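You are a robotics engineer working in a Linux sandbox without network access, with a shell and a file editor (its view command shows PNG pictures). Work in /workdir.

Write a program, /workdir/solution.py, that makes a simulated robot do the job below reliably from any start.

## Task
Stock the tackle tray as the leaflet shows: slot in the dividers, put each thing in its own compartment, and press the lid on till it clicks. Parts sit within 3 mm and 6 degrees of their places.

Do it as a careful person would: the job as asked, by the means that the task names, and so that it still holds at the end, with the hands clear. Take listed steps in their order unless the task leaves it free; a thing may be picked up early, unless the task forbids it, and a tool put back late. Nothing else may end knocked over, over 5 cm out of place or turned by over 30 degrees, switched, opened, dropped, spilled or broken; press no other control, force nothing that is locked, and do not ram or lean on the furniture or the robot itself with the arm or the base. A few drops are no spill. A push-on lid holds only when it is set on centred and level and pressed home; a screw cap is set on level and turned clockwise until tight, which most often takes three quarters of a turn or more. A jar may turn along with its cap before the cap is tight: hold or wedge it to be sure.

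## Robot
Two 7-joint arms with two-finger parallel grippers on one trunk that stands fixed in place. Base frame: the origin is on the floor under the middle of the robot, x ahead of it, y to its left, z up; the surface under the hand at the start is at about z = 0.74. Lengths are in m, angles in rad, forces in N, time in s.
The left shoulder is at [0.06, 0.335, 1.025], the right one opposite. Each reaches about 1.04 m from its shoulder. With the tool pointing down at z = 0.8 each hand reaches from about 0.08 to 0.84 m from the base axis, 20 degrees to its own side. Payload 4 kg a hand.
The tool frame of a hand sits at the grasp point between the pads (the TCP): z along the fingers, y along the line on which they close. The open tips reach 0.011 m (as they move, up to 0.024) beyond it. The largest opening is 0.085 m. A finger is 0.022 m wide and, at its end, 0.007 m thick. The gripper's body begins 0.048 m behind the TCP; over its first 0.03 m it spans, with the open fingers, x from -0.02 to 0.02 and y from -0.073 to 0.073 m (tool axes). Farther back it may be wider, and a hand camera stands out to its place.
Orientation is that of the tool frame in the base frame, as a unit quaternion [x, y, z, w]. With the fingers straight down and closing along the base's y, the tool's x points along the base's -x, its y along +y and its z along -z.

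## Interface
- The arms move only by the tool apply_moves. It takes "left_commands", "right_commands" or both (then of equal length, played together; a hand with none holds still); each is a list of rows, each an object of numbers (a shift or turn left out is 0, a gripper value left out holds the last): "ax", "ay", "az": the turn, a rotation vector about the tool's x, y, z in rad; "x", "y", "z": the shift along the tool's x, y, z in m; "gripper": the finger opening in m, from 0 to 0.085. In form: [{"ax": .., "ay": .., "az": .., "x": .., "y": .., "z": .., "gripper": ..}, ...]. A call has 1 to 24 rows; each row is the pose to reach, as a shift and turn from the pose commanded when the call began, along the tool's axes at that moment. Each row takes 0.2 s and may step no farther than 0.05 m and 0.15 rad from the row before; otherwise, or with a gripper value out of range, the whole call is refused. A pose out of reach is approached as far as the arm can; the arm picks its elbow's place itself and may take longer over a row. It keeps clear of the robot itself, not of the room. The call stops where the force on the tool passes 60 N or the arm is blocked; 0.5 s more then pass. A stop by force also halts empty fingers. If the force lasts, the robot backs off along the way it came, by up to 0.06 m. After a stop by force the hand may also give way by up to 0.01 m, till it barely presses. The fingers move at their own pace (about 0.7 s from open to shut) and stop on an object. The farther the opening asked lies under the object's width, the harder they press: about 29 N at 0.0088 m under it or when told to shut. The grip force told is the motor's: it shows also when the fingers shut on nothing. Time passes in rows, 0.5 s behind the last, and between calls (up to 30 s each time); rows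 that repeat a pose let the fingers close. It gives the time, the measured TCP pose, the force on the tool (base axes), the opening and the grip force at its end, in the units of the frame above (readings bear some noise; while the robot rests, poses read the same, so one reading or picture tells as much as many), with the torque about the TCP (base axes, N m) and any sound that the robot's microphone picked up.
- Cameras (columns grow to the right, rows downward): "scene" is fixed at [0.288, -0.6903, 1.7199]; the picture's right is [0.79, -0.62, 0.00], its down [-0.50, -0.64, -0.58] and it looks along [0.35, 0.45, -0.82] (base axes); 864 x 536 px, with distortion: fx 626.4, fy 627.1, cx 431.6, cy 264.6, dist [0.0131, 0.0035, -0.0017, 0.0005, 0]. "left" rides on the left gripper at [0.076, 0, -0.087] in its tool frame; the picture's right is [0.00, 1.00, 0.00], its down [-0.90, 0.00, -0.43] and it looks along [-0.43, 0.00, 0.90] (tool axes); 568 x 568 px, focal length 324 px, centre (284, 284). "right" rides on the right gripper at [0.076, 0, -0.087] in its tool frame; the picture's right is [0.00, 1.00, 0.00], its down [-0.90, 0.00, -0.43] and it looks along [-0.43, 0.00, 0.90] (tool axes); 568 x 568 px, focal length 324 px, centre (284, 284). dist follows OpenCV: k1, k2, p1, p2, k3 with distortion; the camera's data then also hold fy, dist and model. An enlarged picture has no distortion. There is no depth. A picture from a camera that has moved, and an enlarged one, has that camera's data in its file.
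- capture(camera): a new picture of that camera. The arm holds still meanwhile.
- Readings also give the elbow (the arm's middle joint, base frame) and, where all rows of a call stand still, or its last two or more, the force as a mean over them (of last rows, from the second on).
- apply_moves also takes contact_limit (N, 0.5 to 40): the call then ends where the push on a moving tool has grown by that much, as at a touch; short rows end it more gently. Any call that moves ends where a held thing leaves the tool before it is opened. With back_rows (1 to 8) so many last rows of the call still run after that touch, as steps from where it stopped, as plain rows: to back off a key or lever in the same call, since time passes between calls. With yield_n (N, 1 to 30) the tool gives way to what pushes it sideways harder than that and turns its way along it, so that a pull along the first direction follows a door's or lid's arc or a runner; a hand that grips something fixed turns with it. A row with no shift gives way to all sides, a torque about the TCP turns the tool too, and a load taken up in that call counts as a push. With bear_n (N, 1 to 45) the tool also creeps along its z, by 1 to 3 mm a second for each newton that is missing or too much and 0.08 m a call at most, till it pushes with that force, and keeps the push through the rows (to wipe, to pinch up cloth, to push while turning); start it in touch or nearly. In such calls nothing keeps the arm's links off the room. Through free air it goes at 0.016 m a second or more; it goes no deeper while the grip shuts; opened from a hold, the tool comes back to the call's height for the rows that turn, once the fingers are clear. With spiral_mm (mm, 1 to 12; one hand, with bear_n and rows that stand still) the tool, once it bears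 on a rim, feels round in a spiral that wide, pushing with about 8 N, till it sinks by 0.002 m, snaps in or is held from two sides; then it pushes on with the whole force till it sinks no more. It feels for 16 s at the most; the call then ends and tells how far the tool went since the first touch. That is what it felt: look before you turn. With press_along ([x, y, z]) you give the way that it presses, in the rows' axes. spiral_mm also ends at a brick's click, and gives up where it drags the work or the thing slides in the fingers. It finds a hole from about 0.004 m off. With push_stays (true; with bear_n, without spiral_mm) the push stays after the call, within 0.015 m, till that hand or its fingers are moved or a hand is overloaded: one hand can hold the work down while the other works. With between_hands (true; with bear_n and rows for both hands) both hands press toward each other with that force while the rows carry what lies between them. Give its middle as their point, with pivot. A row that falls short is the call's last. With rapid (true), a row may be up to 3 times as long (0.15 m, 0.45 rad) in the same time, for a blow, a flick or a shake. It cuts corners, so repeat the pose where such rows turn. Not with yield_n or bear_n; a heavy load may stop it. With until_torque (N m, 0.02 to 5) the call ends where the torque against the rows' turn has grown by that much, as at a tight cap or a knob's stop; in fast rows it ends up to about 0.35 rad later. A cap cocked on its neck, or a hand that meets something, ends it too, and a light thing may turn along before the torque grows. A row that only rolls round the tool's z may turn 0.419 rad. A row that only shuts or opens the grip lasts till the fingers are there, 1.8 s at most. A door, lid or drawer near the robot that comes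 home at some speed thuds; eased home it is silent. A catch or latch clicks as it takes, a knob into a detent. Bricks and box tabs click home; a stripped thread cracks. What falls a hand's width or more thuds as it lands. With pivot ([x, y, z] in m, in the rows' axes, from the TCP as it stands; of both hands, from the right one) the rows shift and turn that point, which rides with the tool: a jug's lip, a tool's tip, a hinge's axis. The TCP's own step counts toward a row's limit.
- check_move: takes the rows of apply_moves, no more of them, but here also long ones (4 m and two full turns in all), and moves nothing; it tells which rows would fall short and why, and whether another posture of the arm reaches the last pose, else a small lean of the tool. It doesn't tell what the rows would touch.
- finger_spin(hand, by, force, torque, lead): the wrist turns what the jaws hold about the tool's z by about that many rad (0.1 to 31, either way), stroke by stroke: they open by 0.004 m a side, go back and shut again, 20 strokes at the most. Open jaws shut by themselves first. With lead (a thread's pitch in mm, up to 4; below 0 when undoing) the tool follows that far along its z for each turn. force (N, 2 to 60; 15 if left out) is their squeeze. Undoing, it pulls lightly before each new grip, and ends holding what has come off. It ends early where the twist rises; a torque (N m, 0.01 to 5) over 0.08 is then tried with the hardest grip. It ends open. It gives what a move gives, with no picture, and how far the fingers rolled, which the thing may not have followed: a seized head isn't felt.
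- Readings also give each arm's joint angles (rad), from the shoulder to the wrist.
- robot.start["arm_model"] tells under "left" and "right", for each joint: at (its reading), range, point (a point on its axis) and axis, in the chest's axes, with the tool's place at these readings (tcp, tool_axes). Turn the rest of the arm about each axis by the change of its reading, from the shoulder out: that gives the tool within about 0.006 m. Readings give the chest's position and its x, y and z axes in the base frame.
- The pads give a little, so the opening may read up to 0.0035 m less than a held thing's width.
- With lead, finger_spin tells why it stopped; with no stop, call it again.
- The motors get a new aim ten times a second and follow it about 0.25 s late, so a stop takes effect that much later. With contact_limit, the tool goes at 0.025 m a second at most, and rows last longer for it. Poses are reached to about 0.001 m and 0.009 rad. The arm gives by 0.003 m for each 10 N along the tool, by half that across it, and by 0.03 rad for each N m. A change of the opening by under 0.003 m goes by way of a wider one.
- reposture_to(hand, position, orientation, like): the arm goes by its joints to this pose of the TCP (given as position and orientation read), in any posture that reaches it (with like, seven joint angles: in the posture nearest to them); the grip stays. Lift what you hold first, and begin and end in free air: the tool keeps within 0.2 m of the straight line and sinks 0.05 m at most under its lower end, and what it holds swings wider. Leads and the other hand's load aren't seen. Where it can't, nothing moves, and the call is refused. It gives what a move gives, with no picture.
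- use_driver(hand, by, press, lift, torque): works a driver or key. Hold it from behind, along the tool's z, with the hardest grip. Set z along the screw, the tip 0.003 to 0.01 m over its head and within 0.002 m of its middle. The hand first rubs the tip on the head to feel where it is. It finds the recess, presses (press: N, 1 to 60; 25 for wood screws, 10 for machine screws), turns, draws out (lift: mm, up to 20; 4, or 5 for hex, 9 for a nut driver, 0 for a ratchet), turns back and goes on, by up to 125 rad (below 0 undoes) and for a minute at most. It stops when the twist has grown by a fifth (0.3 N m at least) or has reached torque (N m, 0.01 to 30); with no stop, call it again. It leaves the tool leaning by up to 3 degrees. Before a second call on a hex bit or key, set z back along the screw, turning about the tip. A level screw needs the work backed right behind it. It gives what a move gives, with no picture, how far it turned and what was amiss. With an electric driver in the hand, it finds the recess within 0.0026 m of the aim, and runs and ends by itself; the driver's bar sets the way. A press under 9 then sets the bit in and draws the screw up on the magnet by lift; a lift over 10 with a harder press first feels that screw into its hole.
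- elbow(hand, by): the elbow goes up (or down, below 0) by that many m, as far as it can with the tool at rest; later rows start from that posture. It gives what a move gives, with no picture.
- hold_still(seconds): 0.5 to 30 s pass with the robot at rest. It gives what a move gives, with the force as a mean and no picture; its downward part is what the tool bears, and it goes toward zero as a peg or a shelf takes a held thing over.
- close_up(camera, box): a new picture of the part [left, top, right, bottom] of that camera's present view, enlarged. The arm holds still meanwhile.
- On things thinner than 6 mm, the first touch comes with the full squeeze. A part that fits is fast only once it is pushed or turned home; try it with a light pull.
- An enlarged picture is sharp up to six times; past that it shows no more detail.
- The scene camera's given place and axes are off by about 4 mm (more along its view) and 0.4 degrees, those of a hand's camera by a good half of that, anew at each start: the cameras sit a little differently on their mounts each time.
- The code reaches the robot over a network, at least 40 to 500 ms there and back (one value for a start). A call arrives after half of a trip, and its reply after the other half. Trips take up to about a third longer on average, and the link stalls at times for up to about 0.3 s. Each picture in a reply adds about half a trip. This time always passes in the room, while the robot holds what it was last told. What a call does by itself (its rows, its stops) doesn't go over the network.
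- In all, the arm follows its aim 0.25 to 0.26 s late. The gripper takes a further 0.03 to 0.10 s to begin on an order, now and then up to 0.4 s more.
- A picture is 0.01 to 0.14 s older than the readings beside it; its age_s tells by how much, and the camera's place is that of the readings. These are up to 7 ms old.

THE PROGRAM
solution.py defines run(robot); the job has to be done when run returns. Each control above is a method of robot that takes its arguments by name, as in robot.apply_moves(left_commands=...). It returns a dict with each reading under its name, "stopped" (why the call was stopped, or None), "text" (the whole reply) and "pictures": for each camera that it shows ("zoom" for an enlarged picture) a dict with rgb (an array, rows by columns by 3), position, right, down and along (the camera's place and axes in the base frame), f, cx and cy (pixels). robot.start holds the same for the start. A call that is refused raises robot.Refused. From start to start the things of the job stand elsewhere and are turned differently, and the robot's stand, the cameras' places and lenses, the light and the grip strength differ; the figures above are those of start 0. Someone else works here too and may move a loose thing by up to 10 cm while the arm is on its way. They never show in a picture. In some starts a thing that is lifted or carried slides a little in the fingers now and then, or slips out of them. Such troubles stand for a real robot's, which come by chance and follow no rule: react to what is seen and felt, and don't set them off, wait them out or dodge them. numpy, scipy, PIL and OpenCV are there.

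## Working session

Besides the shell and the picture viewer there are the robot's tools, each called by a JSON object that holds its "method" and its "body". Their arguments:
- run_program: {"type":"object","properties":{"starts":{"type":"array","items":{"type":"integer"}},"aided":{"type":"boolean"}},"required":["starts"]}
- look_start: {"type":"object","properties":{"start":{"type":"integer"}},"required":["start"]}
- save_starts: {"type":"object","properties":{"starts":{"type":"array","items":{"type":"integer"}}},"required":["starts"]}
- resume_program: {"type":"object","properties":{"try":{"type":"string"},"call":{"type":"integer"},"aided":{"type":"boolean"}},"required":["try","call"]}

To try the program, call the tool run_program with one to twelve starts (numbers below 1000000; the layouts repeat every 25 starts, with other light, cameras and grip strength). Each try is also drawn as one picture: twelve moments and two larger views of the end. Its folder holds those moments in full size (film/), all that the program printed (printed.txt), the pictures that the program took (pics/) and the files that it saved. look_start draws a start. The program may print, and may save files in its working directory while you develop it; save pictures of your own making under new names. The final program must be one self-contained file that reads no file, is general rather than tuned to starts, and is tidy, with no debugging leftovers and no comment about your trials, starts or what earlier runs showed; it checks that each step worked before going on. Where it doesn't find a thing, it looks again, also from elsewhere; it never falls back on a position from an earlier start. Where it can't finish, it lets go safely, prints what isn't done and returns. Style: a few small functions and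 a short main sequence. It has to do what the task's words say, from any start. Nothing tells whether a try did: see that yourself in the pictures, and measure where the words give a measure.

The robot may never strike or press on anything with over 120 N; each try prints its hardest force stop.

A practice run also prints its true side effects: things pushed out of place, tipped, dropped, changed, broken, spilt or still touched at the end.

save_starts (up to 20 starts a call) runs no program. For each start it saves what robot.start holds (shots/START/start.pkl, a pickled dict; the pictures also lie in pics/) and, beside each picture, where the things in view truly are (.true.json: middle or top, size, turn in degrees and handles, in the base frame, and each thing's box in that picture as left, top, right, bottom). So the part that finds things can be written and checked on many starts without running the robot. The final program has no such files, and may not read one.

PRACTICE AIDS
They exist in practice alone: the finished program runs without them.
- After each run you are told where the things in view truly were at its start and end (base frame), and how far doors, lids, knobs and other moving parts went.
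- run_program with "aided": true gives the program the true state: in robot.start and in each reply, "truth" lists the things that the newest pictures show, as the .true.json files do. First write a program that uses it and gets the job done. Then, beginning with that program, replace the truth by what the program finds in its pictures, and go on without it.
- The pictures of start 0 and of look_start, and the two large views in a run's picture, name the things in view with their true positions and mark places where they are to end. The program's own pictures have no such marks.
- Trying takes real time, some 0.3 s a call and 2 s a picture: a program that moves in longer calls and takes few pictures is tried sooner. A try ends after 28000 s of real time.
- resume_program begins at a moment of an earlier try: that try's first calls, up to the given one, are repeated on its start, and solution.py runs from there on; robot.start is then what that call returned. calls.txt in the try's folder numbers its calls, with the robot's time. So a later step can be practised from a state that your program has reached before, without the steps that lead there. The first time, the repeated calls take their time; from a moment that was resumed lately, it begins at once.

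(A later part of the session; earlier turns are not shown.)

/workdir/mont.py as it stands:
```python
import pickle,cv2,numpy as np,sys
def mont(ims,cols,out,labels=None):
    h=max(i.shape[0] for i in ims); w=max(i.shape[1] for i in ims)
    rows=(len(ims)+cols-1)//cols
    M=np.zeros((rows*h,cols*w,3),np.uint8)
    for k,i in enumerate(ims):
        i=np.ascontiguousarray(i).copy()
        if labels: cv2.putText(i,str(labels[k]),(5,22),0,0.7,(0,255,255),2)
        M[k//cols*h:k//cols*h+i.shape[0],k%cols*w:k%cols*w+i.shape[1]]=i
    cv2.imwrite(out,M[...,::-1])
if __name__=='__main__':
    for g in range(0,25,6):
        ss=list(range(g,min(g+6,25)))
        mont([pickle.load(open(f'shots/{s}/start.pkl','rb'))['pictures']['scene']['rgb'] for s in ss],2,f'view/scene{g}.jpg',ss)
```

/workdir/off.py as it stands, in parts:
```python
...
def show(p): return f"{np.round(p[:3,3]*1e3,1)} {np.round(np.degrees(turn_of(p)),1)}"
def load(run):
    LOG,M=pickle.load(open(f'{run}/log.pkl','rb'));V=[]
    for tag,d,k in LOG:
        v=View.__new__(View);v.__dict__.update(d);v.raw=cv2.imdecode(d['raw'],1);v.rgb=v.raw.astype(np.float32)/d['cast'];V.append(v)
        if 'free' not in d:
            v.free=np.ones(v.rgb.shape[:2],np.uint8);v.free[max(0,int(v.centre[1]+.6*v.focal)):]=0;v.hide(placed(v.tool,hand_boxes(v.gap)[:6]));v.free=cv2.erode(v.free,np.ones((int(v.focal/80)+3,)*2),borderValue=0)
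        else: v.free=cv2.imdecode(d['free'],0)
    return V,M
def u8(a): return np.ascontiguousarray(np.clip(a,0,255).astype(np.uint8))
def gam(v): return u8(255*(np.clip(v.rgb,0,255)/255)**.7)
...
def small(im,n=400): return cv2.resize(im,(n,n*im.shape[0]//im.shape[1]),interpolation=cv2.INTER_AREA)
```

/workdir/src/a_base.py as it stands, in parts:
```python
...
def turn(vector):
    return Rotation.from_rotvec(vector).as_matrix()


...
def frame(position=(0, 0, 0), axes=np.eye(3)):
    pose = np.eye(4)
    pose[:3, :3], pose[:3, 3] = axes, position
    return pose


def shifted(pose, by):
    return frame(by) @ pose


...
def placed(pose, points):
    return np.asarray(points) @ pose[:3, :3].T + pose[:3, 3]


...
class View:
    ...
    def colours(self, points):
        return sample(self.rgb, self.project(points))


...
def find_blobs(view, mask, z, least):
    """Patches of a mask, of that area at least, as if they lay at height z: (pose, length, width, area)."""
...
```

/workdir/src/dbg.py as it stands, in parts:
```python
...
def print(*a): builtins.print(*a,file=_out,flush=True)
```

{"method": "run_program", "body": {"starts": [16]}}

```text
start 16: the program ran to its end; ended at 334 s after 202 calls; force stops 0; side effects: none; picture: runs/013_start16/film.png
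truly, at the start (base frame, m): divider middle [0.52, -0.154, 0.767], turned 0.0 degrees; divider middle [0.52, -0.19, 0.767], turned 0.0 degrees; divider middle [0.52, -0.226, 0.767], turned 0.0 degrees; divider middle [0.52, -0.262, 0.767], turned 0.0 degrees; divider middle [0.52, -0.298, 0.767], turned 0.0 degrees; divider middle [0.52, -0.334, 0.767], turned 0.0 degrees; divider middle [0.52, -0.37, 0.767], turned 0.0 degrees; divider middle [0.52, -0.406, 0.767], turned 0.0 degrees; blue minnow lure middle [0.67, 0.09, 0.758], turned 94.0 degrees; pink minnow lure middle [0.732, -0.092, 0.758], turned -30.0 degrees; red crankbait middle [0.496, -0.061, 0.759], turned -160.0 degrees; yellow crankbait middle [0.561, 0.167, 0.749], turned -158.0 degrees; green crankbait middle [0.829, 0.0, 0.749], turned -117.0 degrees; round bobber middle [0.737, 0.137, 0.756], turned -163.0 degrees; round bobber middle [0.48, 0.142, 0.754], turned 22.0 degrees; bell sinker middle [0.604, 0.115, 0.762], turned -179.0 degrees
truly, at the end (base frame, m): divider middle [0.632, -0.19, 0.771], turned -1.0 degrees; divider middle [0.632, -0.234, 0.771], turned -1.0 degrees; divider middle [0.693, -0.235, 0.771], turned -1.0 degrees; divider middle [0.753, -0.281, 0.771], turned -1.0 degrees; divider middle [0.63, -0.324, 0.771], turned -1.0 degrees; divider middle [0.691, -0.325, 0.771], turned 0.0 degrees; divider middle [0.63, -0.369, 0.771], turned 0.0 degrees; divider middle [0.52, -0.406, 0.767], turned 0.0 degrees; blue minnow lure middle [0.67, 0.09, 0.758], turned 94.0 degrees; pink minnow lure middle [0.732, -0.091, 0.758], turned -30.0 degrees; red crankbait middle [0.496, -0.061, 0.759], turned -160.0 degrees; yellow crankbait middle [0.561, 0.167, 0.749], turned -158.0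 degrees; green crankbait middle [0.829, 0.0, 0.749], turned -117.0 degrees; round bobber middle [0.737, 0.137, 0.756], turned -163.0 degrees; round bobber middle [0.48, 0.142, 0.754], turned 22.0 degrees; bell sinker middle [0.604, 0.115, 0.762], turned -179.0 degrees
```

```bash
cd /workdir && cut -c1-200 runs/013_start16/out.txt | grep -v -E "cand|hover|grip"
```

```text
[ 689.8 -279.8  790. ] [0.   0.   0.08]
-1 2
  track [-2.05 -0.42  0.06 -1.9   0.05 -2.78]
    settle [-2.03 -0.32 -0.04 -1.9   0.05 -2.78] [0.487, 0.759, 0.387, 1.473, -0.318, 0.834, -0.012]
  in hand [ 2.1  -0.21  0.43 -2.12 -0.97  5.18] 80.0 tray [ 689.9 -280.   790. ] [0.  0.  0.1]
  pre [ 1.56  0.89 -0.56  1.19 -6.95  2.84]
  enter True [-0.5  0.7  0.5] [ 1.58 -0.01 25.25  3.88  1.02 -2.59]
  seat False [0.3 0.1 0.1] [ 2.03 -0.11  0.15  3.87 -0.98 -4.59] []
-1 1
  track [-1.76  0.63 -0.5  -1.82 -3.94 -4.37]
    settle [-1.76  0.73 -0.5  -1.82 -3.94 -4.37] [0.38, 0.735, 0.344, 1.508, -0.29, 0.813, 0.058]
  in hand [ 1.87 -0.16  0.71 -0.2   1.48  3.44] 80.0 tray [ 691.2 -279.9  790. ] [ 0.    0.   -0.34]
  pre [ 1.45 -0.39 -0.02  2.19 -3.43 -3.12]
  enter True [-0.5 -1.   0. ] [-0.33  0.95 24.94  5.82 -6.51 -2.69]
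  seat False [0.  0.6 0.9] [ 0.07  0.1   0.44  3.81 -2.52 -2.7 ] []
0 1
  track [ 0.31 -1.61 -0.01 -7.44  0.07 -2.37]
    settle [ 0.34 -1.61 -0.21 -7.44  0.07 -2.37] [0.349, 0.866, 0.368, 1.236, -0.312, 0.955, 0.04]
  in hand [ 1.56 -0.09  0.39 -0.23 -1.25  1.31] 74.0 tray [ 691.  -279.8  790. ] [ 0.    0.   -0.44]
  pre [-0.52  0.52  0.68  4.42  1.28 -2.72]
  enter True [-0.6  0.7  0.7] [-1.02 -0.33 24.71  5.76  0.77 -0.95]
  seat True [-2.4 -0.9  7.7] [-0.06 -0.92  0.21  5.77 -1.23 -0.95] []
-1 0
TROUBLE stopped in row 7 (right hand): the held thing left the tool; the commanded pose is now the measured one
1 0
  track [-1.18  0.36  0.08  2.38  0.04  2.44]
    settle [-1.18  0.46  0.08  2.38  0.04  2.44] [0.202, 0.988, 0.325, 0.955, -0.297, 1.098, 0.07]
  in hand [ 1.38 -0.06  0.38 -0.53 -1.78 -0.74] 73.0 tray [ 690.4 -280.2  790. ] [ 0.    0.   -0.43]
  pre [ 1.3  -0.75 -0.14  2.37  1.83 -4.59]
  enter True [ 0.7  0.3 -0.1] [ 0.13 -0.09 25.6  -2.54  2.21  0.8 ]
  seat True [-1.7 -0.6  5.8] [ 0.18  0.51  0.1  -2.53  0.21  0.8 ] []
-1 -1
  track [ 0.41 -1.08 -1.51 -3.09 -3.92 -5.75]
    settle [ 0.65 -1.08 -1.78 -3.08 -1.93 -5.75] [0.183, 0.716, 0.286, 1.531, -0.262, 0.794, 0.192]
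  in hand [ 1.43 -0.08  0.41  3.42  5.72  3.81] 79.0 tray [ 691.1 -278.9  790. ] [ 0.    0.   -0.22]
  pre [-0.36  0.83  1.07  1.27  2.45  2.25]
  enter True [-0.3  0.3  0.4] [-1.21 -0.34 23.85 -0.55 -2.29 -4.36]
  seat False [-1.  -0.1  0.7] [-0.47 -1.04  0.14 -0.55 -0.29 -4.36] []
0 -1
  track [ 0.09 -0.58  1.17  2.39  0.05 -1.66]
    settle [ 0.33 -0.48  0.9   2.39  2.18 -1.66] [0.155, 0.84, 0.283, 1.276, -0.271, 0.922, 0.171]
  in hand [ 1.57 -0.07  1.72  1.61  3.04  0.82] 83.0 tray [ 691.3 -279.7  790. ] [ 0.    0.   -0.13]
  pre [-0.22  0.99  0.08  3.78 -0.86 -0.86]
  enter True [ 0.1  0.9 -0.5] [-1.57 -0.49 25.64 -0.38 -0.96  1.02]
  seat False [-0.7 -0.8 -0.2] [-1.67 -0.29  0.34 -0.38 -0.96  1.02] []
-1 -2
  track [-0.61  0.11  0.26  1.88 -1.95  3.94]
    settle [-0.35  0.11 -0.1   1.88  0.05  3.94] [0.098, 0.721, 0.295, 1.527, -0.295, 0.796, 0.3]
  in hand [-0.47 -0.05 -2.59  3.71 -4.05  2.86] 82.0 tray [ 690.6 -279.6  790. ] [ 0.    0.   -0.29]
  pre [ 1.17 -0.03 -0.46 -2.    0.14 -2.35]
  enter True [-0.4  1.  -0.4] [ 0.59 -0.36 25.73 -0.3  -0.06  1.97]
  seat False [ 0.4 -1.4  0.4] [ 0.08  0.64  0.13 -0.3  -0.06  1.97] []
  spot lid [ 563.5 -612.   750. ] [ 0.   0.  16.5] 0.6337062
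  lid [ 564.7 -611.9  748.8] [ 0.2   0.09 16.22] 182.5
    settle [ 1.18 -0.39  1.86  0.    0.   -2.28] [0.347, 1.011, 0.665, 1.033, -0.578, 1.265, -1.333]
  in hand [-0.72  1.59 -0.02 -0.79 -3.46 -1.82] 110.0 track [-0.  0.  0.  0.  0. -0.] tray [-0.5   0.58  0.    0.    0.   -3.41] [-0.5  0.8 -0.8]
  set False [ 0.4  1.6 -0.6] [0.12, 0.03, -0.02] [-0.05  0.44  6.08  0.63  0.8   4.62] []
  press 10 False [ 0.7  0.9 -0.2] [0.13, -0.07, 0.03] [-0.05 -0.06  6.08  0.63  0.8   4.62] []
  press 20 False [-0.5  0.3  2.1] [0.07, -0.02, -0.08] [-0.45 -0.16  6.08  3.46  0.79  4.62] []
  press 30 False [-0.6  0.1  1.3] [0.11, 0.07, 0.13] [-0.45 -0.66  7.28  6.29  0.78  4.62] ['heard: snap']
    settle [-1.81 -0.78  1.4  -9.89  1.47 -0.  ] [0.342, 0.977, 0.684, 0.958, -0.562, 1.37, -1.367]
    settle [-1.81 -0.78  1.3  -9.89  1.47 -0.  ] [0.342, 0.977, 0.684, 0.958, -0.562, 1.37, -1.367]
  end [-0.2   1.31 -7.11 -1.19  0.44  0.27] 153.5
```

```bash
cd /workdir && ls runs/013_start16/film runs/013_start16/pics | head -30; cat > t4.py <<'E'
from off import *
V,M=load('runs/013_start16')
print([(v.n,v.side[0],round(v.t)) for v in V[20:36]],len(V))
mont([small(gam(V[k]),450) for k in (24,26,28,-3,-2,-1)],3,'view/a.jpg')
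E
python t4.py
```

```text
runs/013_start16/film:
00_0s.png
01_17s.png
02_43s.png
03_66s.png
04_85s.png
05_101s.png
06_131s.png
07_158s.png
08_187s.png
09_223s.png
10_281s.png
11_334s.png

runs/013_start16/pics:
000_left.json
000_left.png
000_right.json
000_right.png
000_scene.json
000_scene.png
007_right.json
007_right.png
009_zoom.json
009_zoom.png
012_zoom.json
012_zoom.png
015_zoom.json
015_zoom.png
017_zoom.json
[(20, 'r', 121), (21, 'r', 131), (22, 'r', 131), (23, 'l', 55), (24, 'r', 149), (25, 'r', 151), (26, 'r', 159), (27, 'r', 162), (28, 'r', 172), (29, 'r', 172), (30, 'l', 55), (31, 'r', 191), (32, 'r', 193), (33, 'r', 202), (34, 'r', 202), (35, 'l', 55)] 57
```

View /workdir/view/a.jpg

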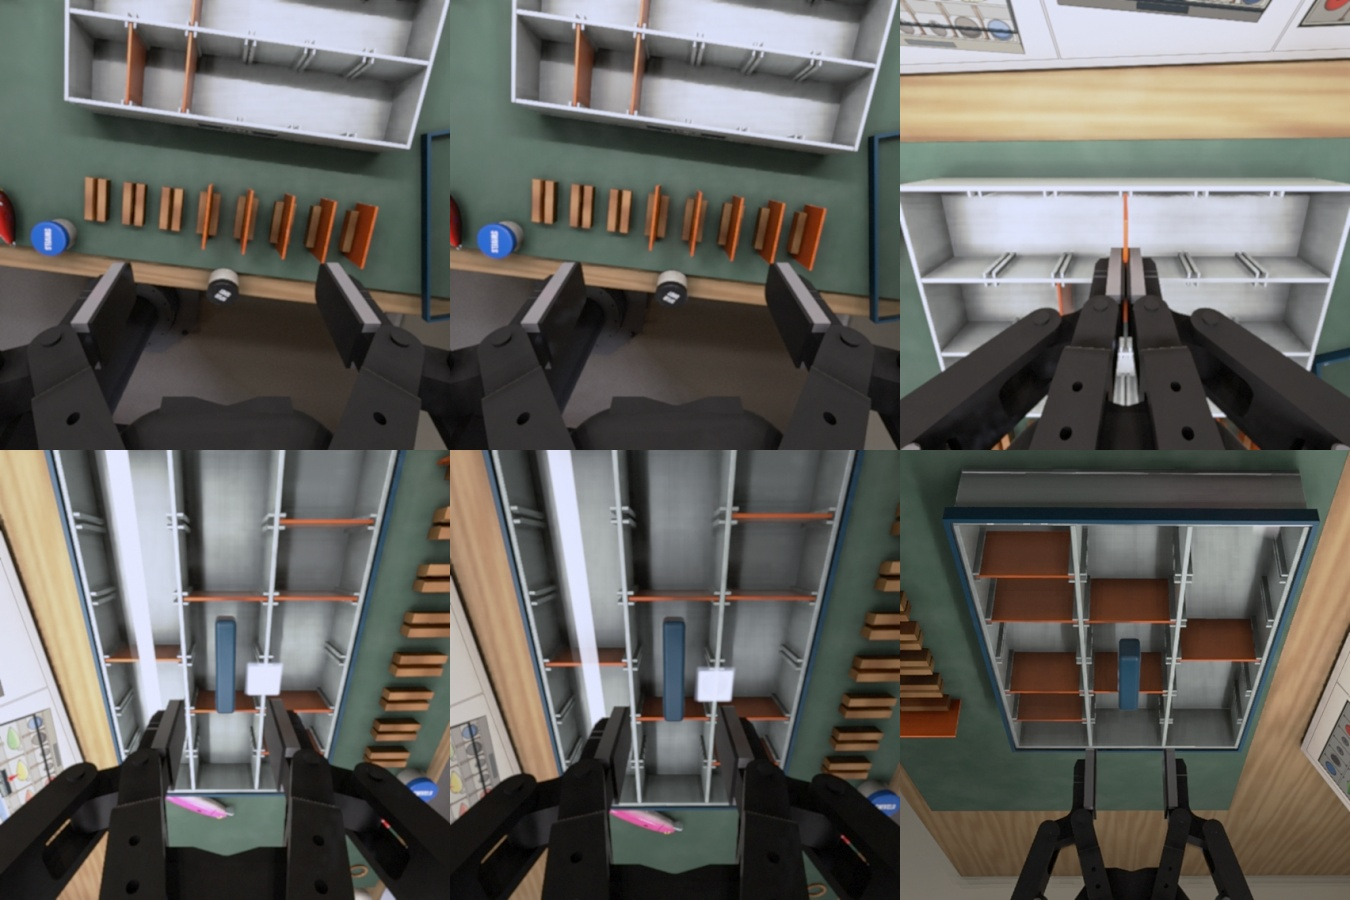

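```bash
cd /workdir
cat > t4.py <<'E'
from off import *
ims=[]
for r in (27,53,36,16,42,19):
    V,M=load(f'runs/009_start{r}')
    ims+=[small(u8(V[k].rgb[:420]),480) for k in M['survey']]
mont(ims,3,'view/a.jpg')
E
python t4.py
```

```text
(no output)
```

View /workdir/view/a.jpg

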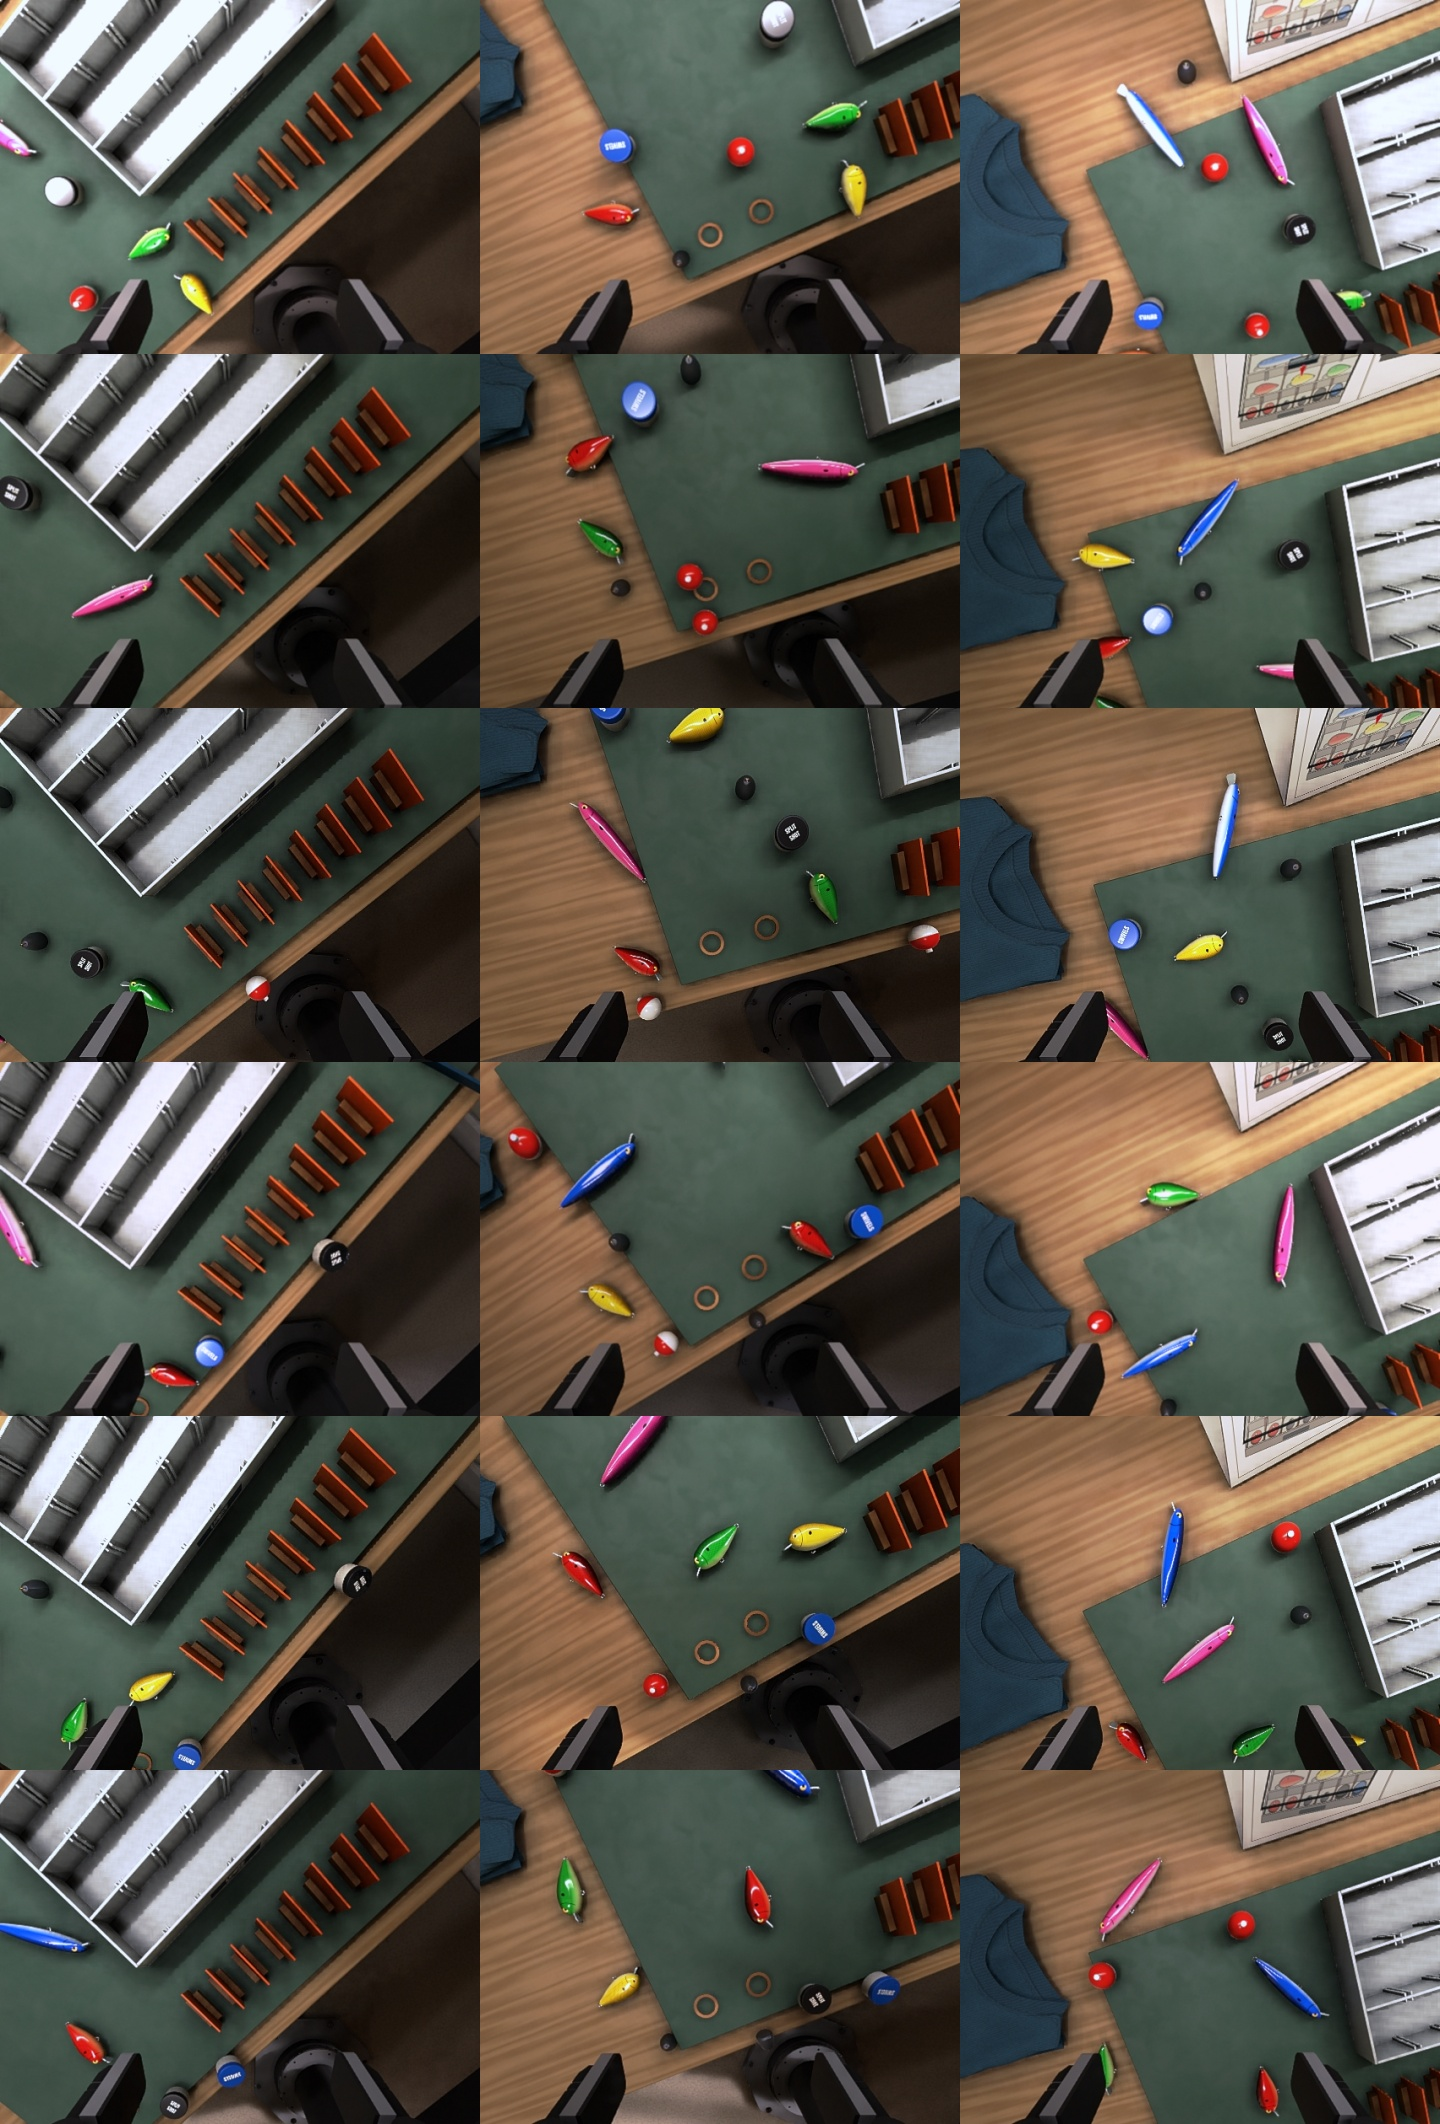

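```bash
cd /workdir && cat > t4.py <<'E'
from off import *
ims=[]
for r in (27,53,36,16,42,19):
    V,M=load(f'runs/009_start{r}')
    im=np.full((480,480,3),128,np.uint8)
    for k in range(-4,5): cv2.line(im,(240+k*50,0),(240+k*50,480),(150,150,150) if k else (255,255,255));cv2.line(im,(0,240+k*50),(480,240+k*50),(150,150,150) if k else (255,255,255))
    for k in M['survey']:
        v=V[k];c=cv2.GaussianBlur(v.rgb,(0,0),.8);g=cv2.morphologyEx(np.log(c+10),cv2.MORPH_GRADIENT,np.ones((3,3))).max(2)
        c=c[(v.free>0)&(g<.45)];L=np.log(c+8)
        x=np.clip(240+100*(L[:,0]-L[:,1]),0,479).astype(int);y=np.clip(240-100*(L[:,2]-L[:,1]),0,479).astype(int);im[y,x]=u8(c)
    ims.append(im)
mont(ims,3,'view/a.png')
E
python t4.py
```

```text
(no output)
```

View /workdir/view/a.png

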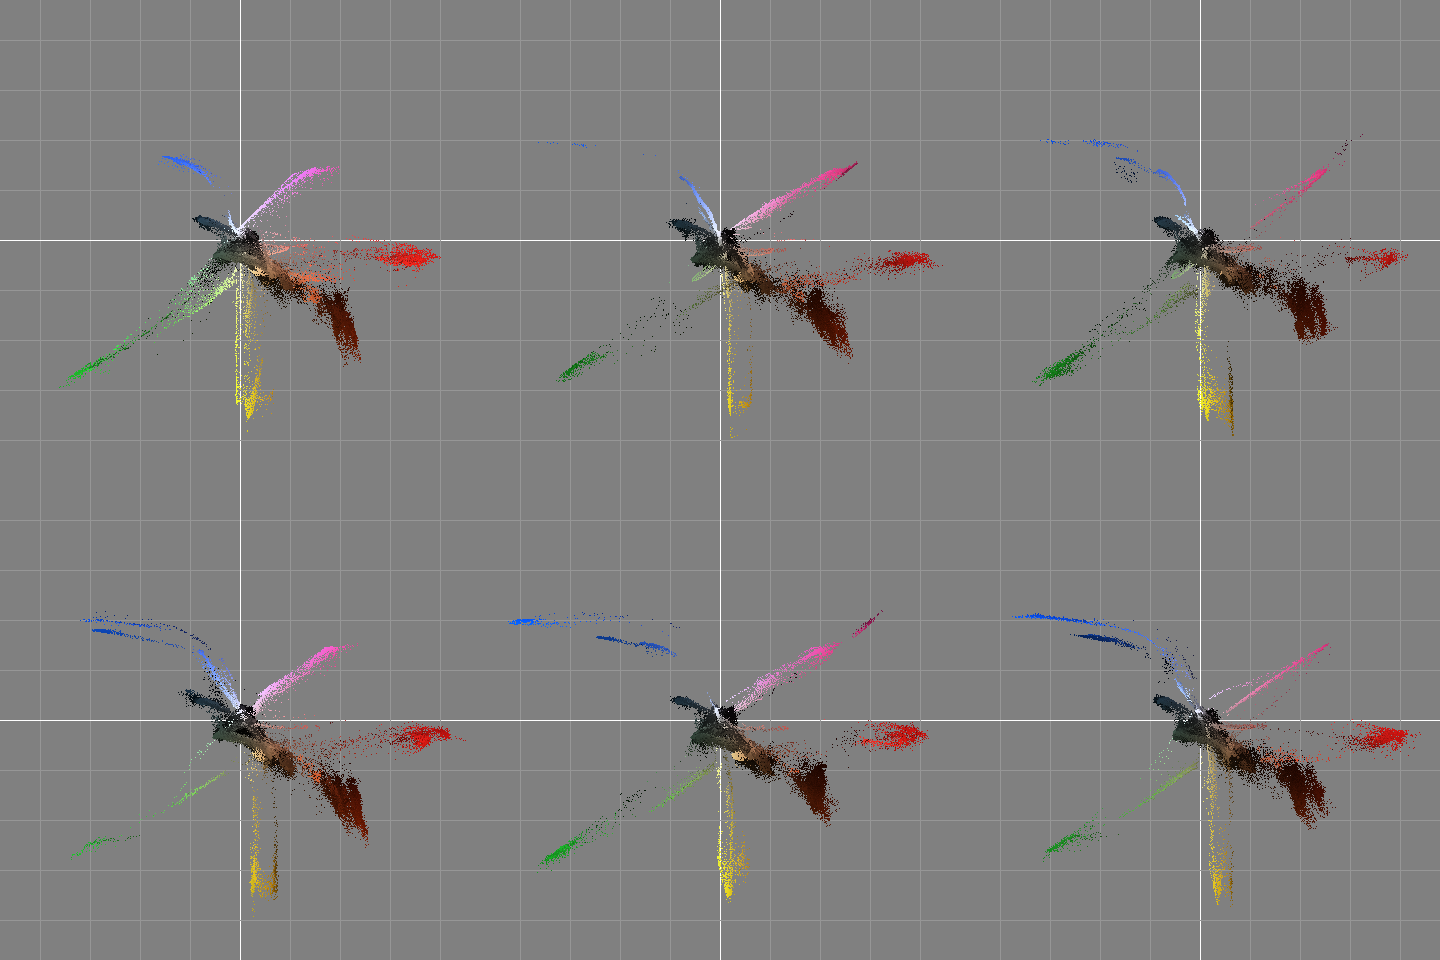

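```bash
cd /workdir && cat > t4.py <<'E'
from off import *
ims=[]
for r in (27,53,36,16,42,19):
    V,M=load(f'runs/009_start{r}')
    print(r,[(t['name'],t['tilt']) for t,a,b in M['things']])
    for t,a,b in M['things']:
        if 'sink' in t['name'] or (t['tilt']>40 and r in (36,27)):
            for k in (a,b):
                v=V[k];c=cv2.GaussianBlur(v.rgb,(0,0),1.5);L=np.log(c+3);rg=L[...,0]-L[...,1];bg=L[...,2]-L[...,1]
                ims+=[small(gam(v),200),small(u8(np.dstack([128+rg*400,128-(rg+bg)*200,128+bg*400])),200)]
mont(ims,8,'view/a.jpg')
E
python t4.py
```

```text
27 [('blue minnow lure', 65), ('red crankbait', 0), ('round bobber', 0), ('round bobber', 0), ('bell sinker', 0)]
53 [('blue minnow lure', 0), ('red crankbait', 12), ('green crankbait', 178), ('round bobber', 0), ('bell sinker', 0)]
36 [('blue minnow lure', 54), ('pink minnow lure', 0), ('red crankbait', 178), ('green crankbait', 0), ('round bobber', 112), ('round bobber', 68), ('bell sinker', 0)]
16 [('green crankbait', 0), ('round bobber', 68), ('bell sinker', 0)]
42 [('blue minnow lure', 12), ('bell sinker', 0)]
19 [('pink minnow lure', 0), ('yellow crankbait', 0), ('round bobber', 0), ('bell sinker', 108)]
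```

View /workdir/view/a.jpg

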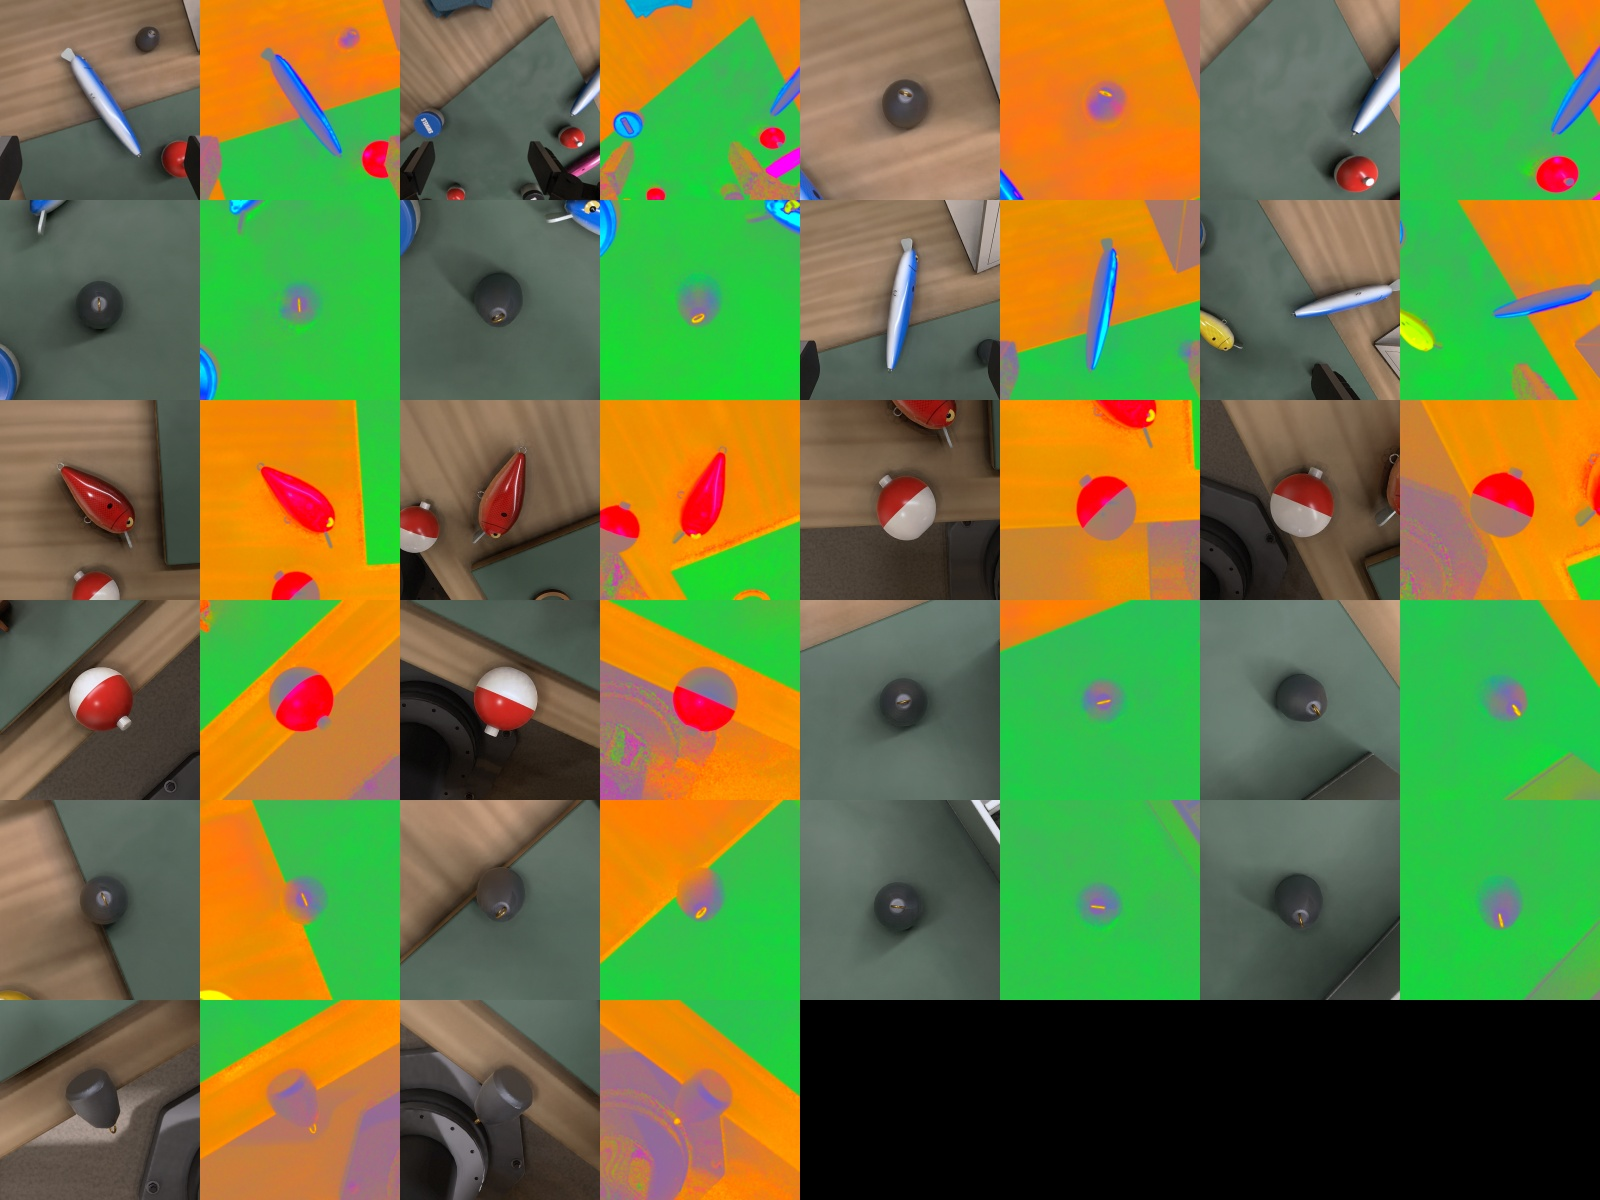

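```bash
cd /workdir && cat > t4.py <<'E'
from off import *
def rect(v,P,half,n=6):
    g=np.stack(np.meshgrid(np.arange(-half[0]*n,half[0]*n)/n,-np.arange(-half[1]*n,half[1]*n)/n),-1)/1e3
    im=u8(255*(np.clip(v.colours(placed(P,np.dstack([g,0*g[...,0]]))),0,255)/255)**.55);o=im.copy()
    for x in range(-60,61,5): cv2.line(o,((half[0]+x)*n,0),((half[0]+x)*n,9999),(255,255,255) if x%10==0 else (0,0,0),2 if x==0 else 1);cv2.line(o,(0,(half[1]+x)*n),(9999,(half[1]+x)*n),(255,255,255) if x%10==0 else (0,0,0),2 if x==0 else 1)
    return cv2.addWeighted(im,.75,o,.25,0)
def get(r,name,which=0):
    V,M=load(f'runs/009_start{r}')
    t,a,b=[x for x in M['things'] if name in x[0]['name']][which];return V[a],V[b],frame(t['centre'],turn(np.radians(t['yaw'])*Z))
rows=[]
a,b,P=get(53,'blue min');c,d,Q=get(27,'blue min');rows.append(np.hstack([rect(a,P,(60,16)),rect(c,Q,(60,16))]))
a,b,P=get(19,'yellow');c,d,Q=get(36,'bobber',1)
rows.append(np.hstack([rect(a,P,(38,20),12),rect(c,Q,(22,20),12)]))
a,b,P=get(19,'sinker');c,d,Q=get(42,'sinker')
V,M=load('runs/009_start36');v=V[M['survey'][2]]
B=find_blobs(v,(v.rgb[...,2]>1.6*v.rgb[...,1]+5).astype(np.float32),.772,3e-4);print([(show(x[0]),x[1:]) for x in B])
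rows.append(np.hstack([rect(a,P,(20,20),12),rect(c,shifted(Q,-.008*Z),(20,20),12),rect(v,[x for x in B if x[1]<.05][0][0],(20,20),12)]))
cv2.imwrite('view/a.jpg',np.vstack(rows)[...,::-1])
E
python t4.py
```

```text
[('[636.9 279.8 772. ] [ 0.  0. 20.]', (0.07174081420898437, 0.018172588348388672, 0.0007059999999999999)), ('[749.2 247.8 772. ] [ 0.  0. 90.]', (0.034, 0.033, 0.0008435)), ('[821.8 114.9 772. ] [  0.    0.  154.4]', (0.08999835205078126, 0.008176122665405273, 0.00035299999999999996))]
```

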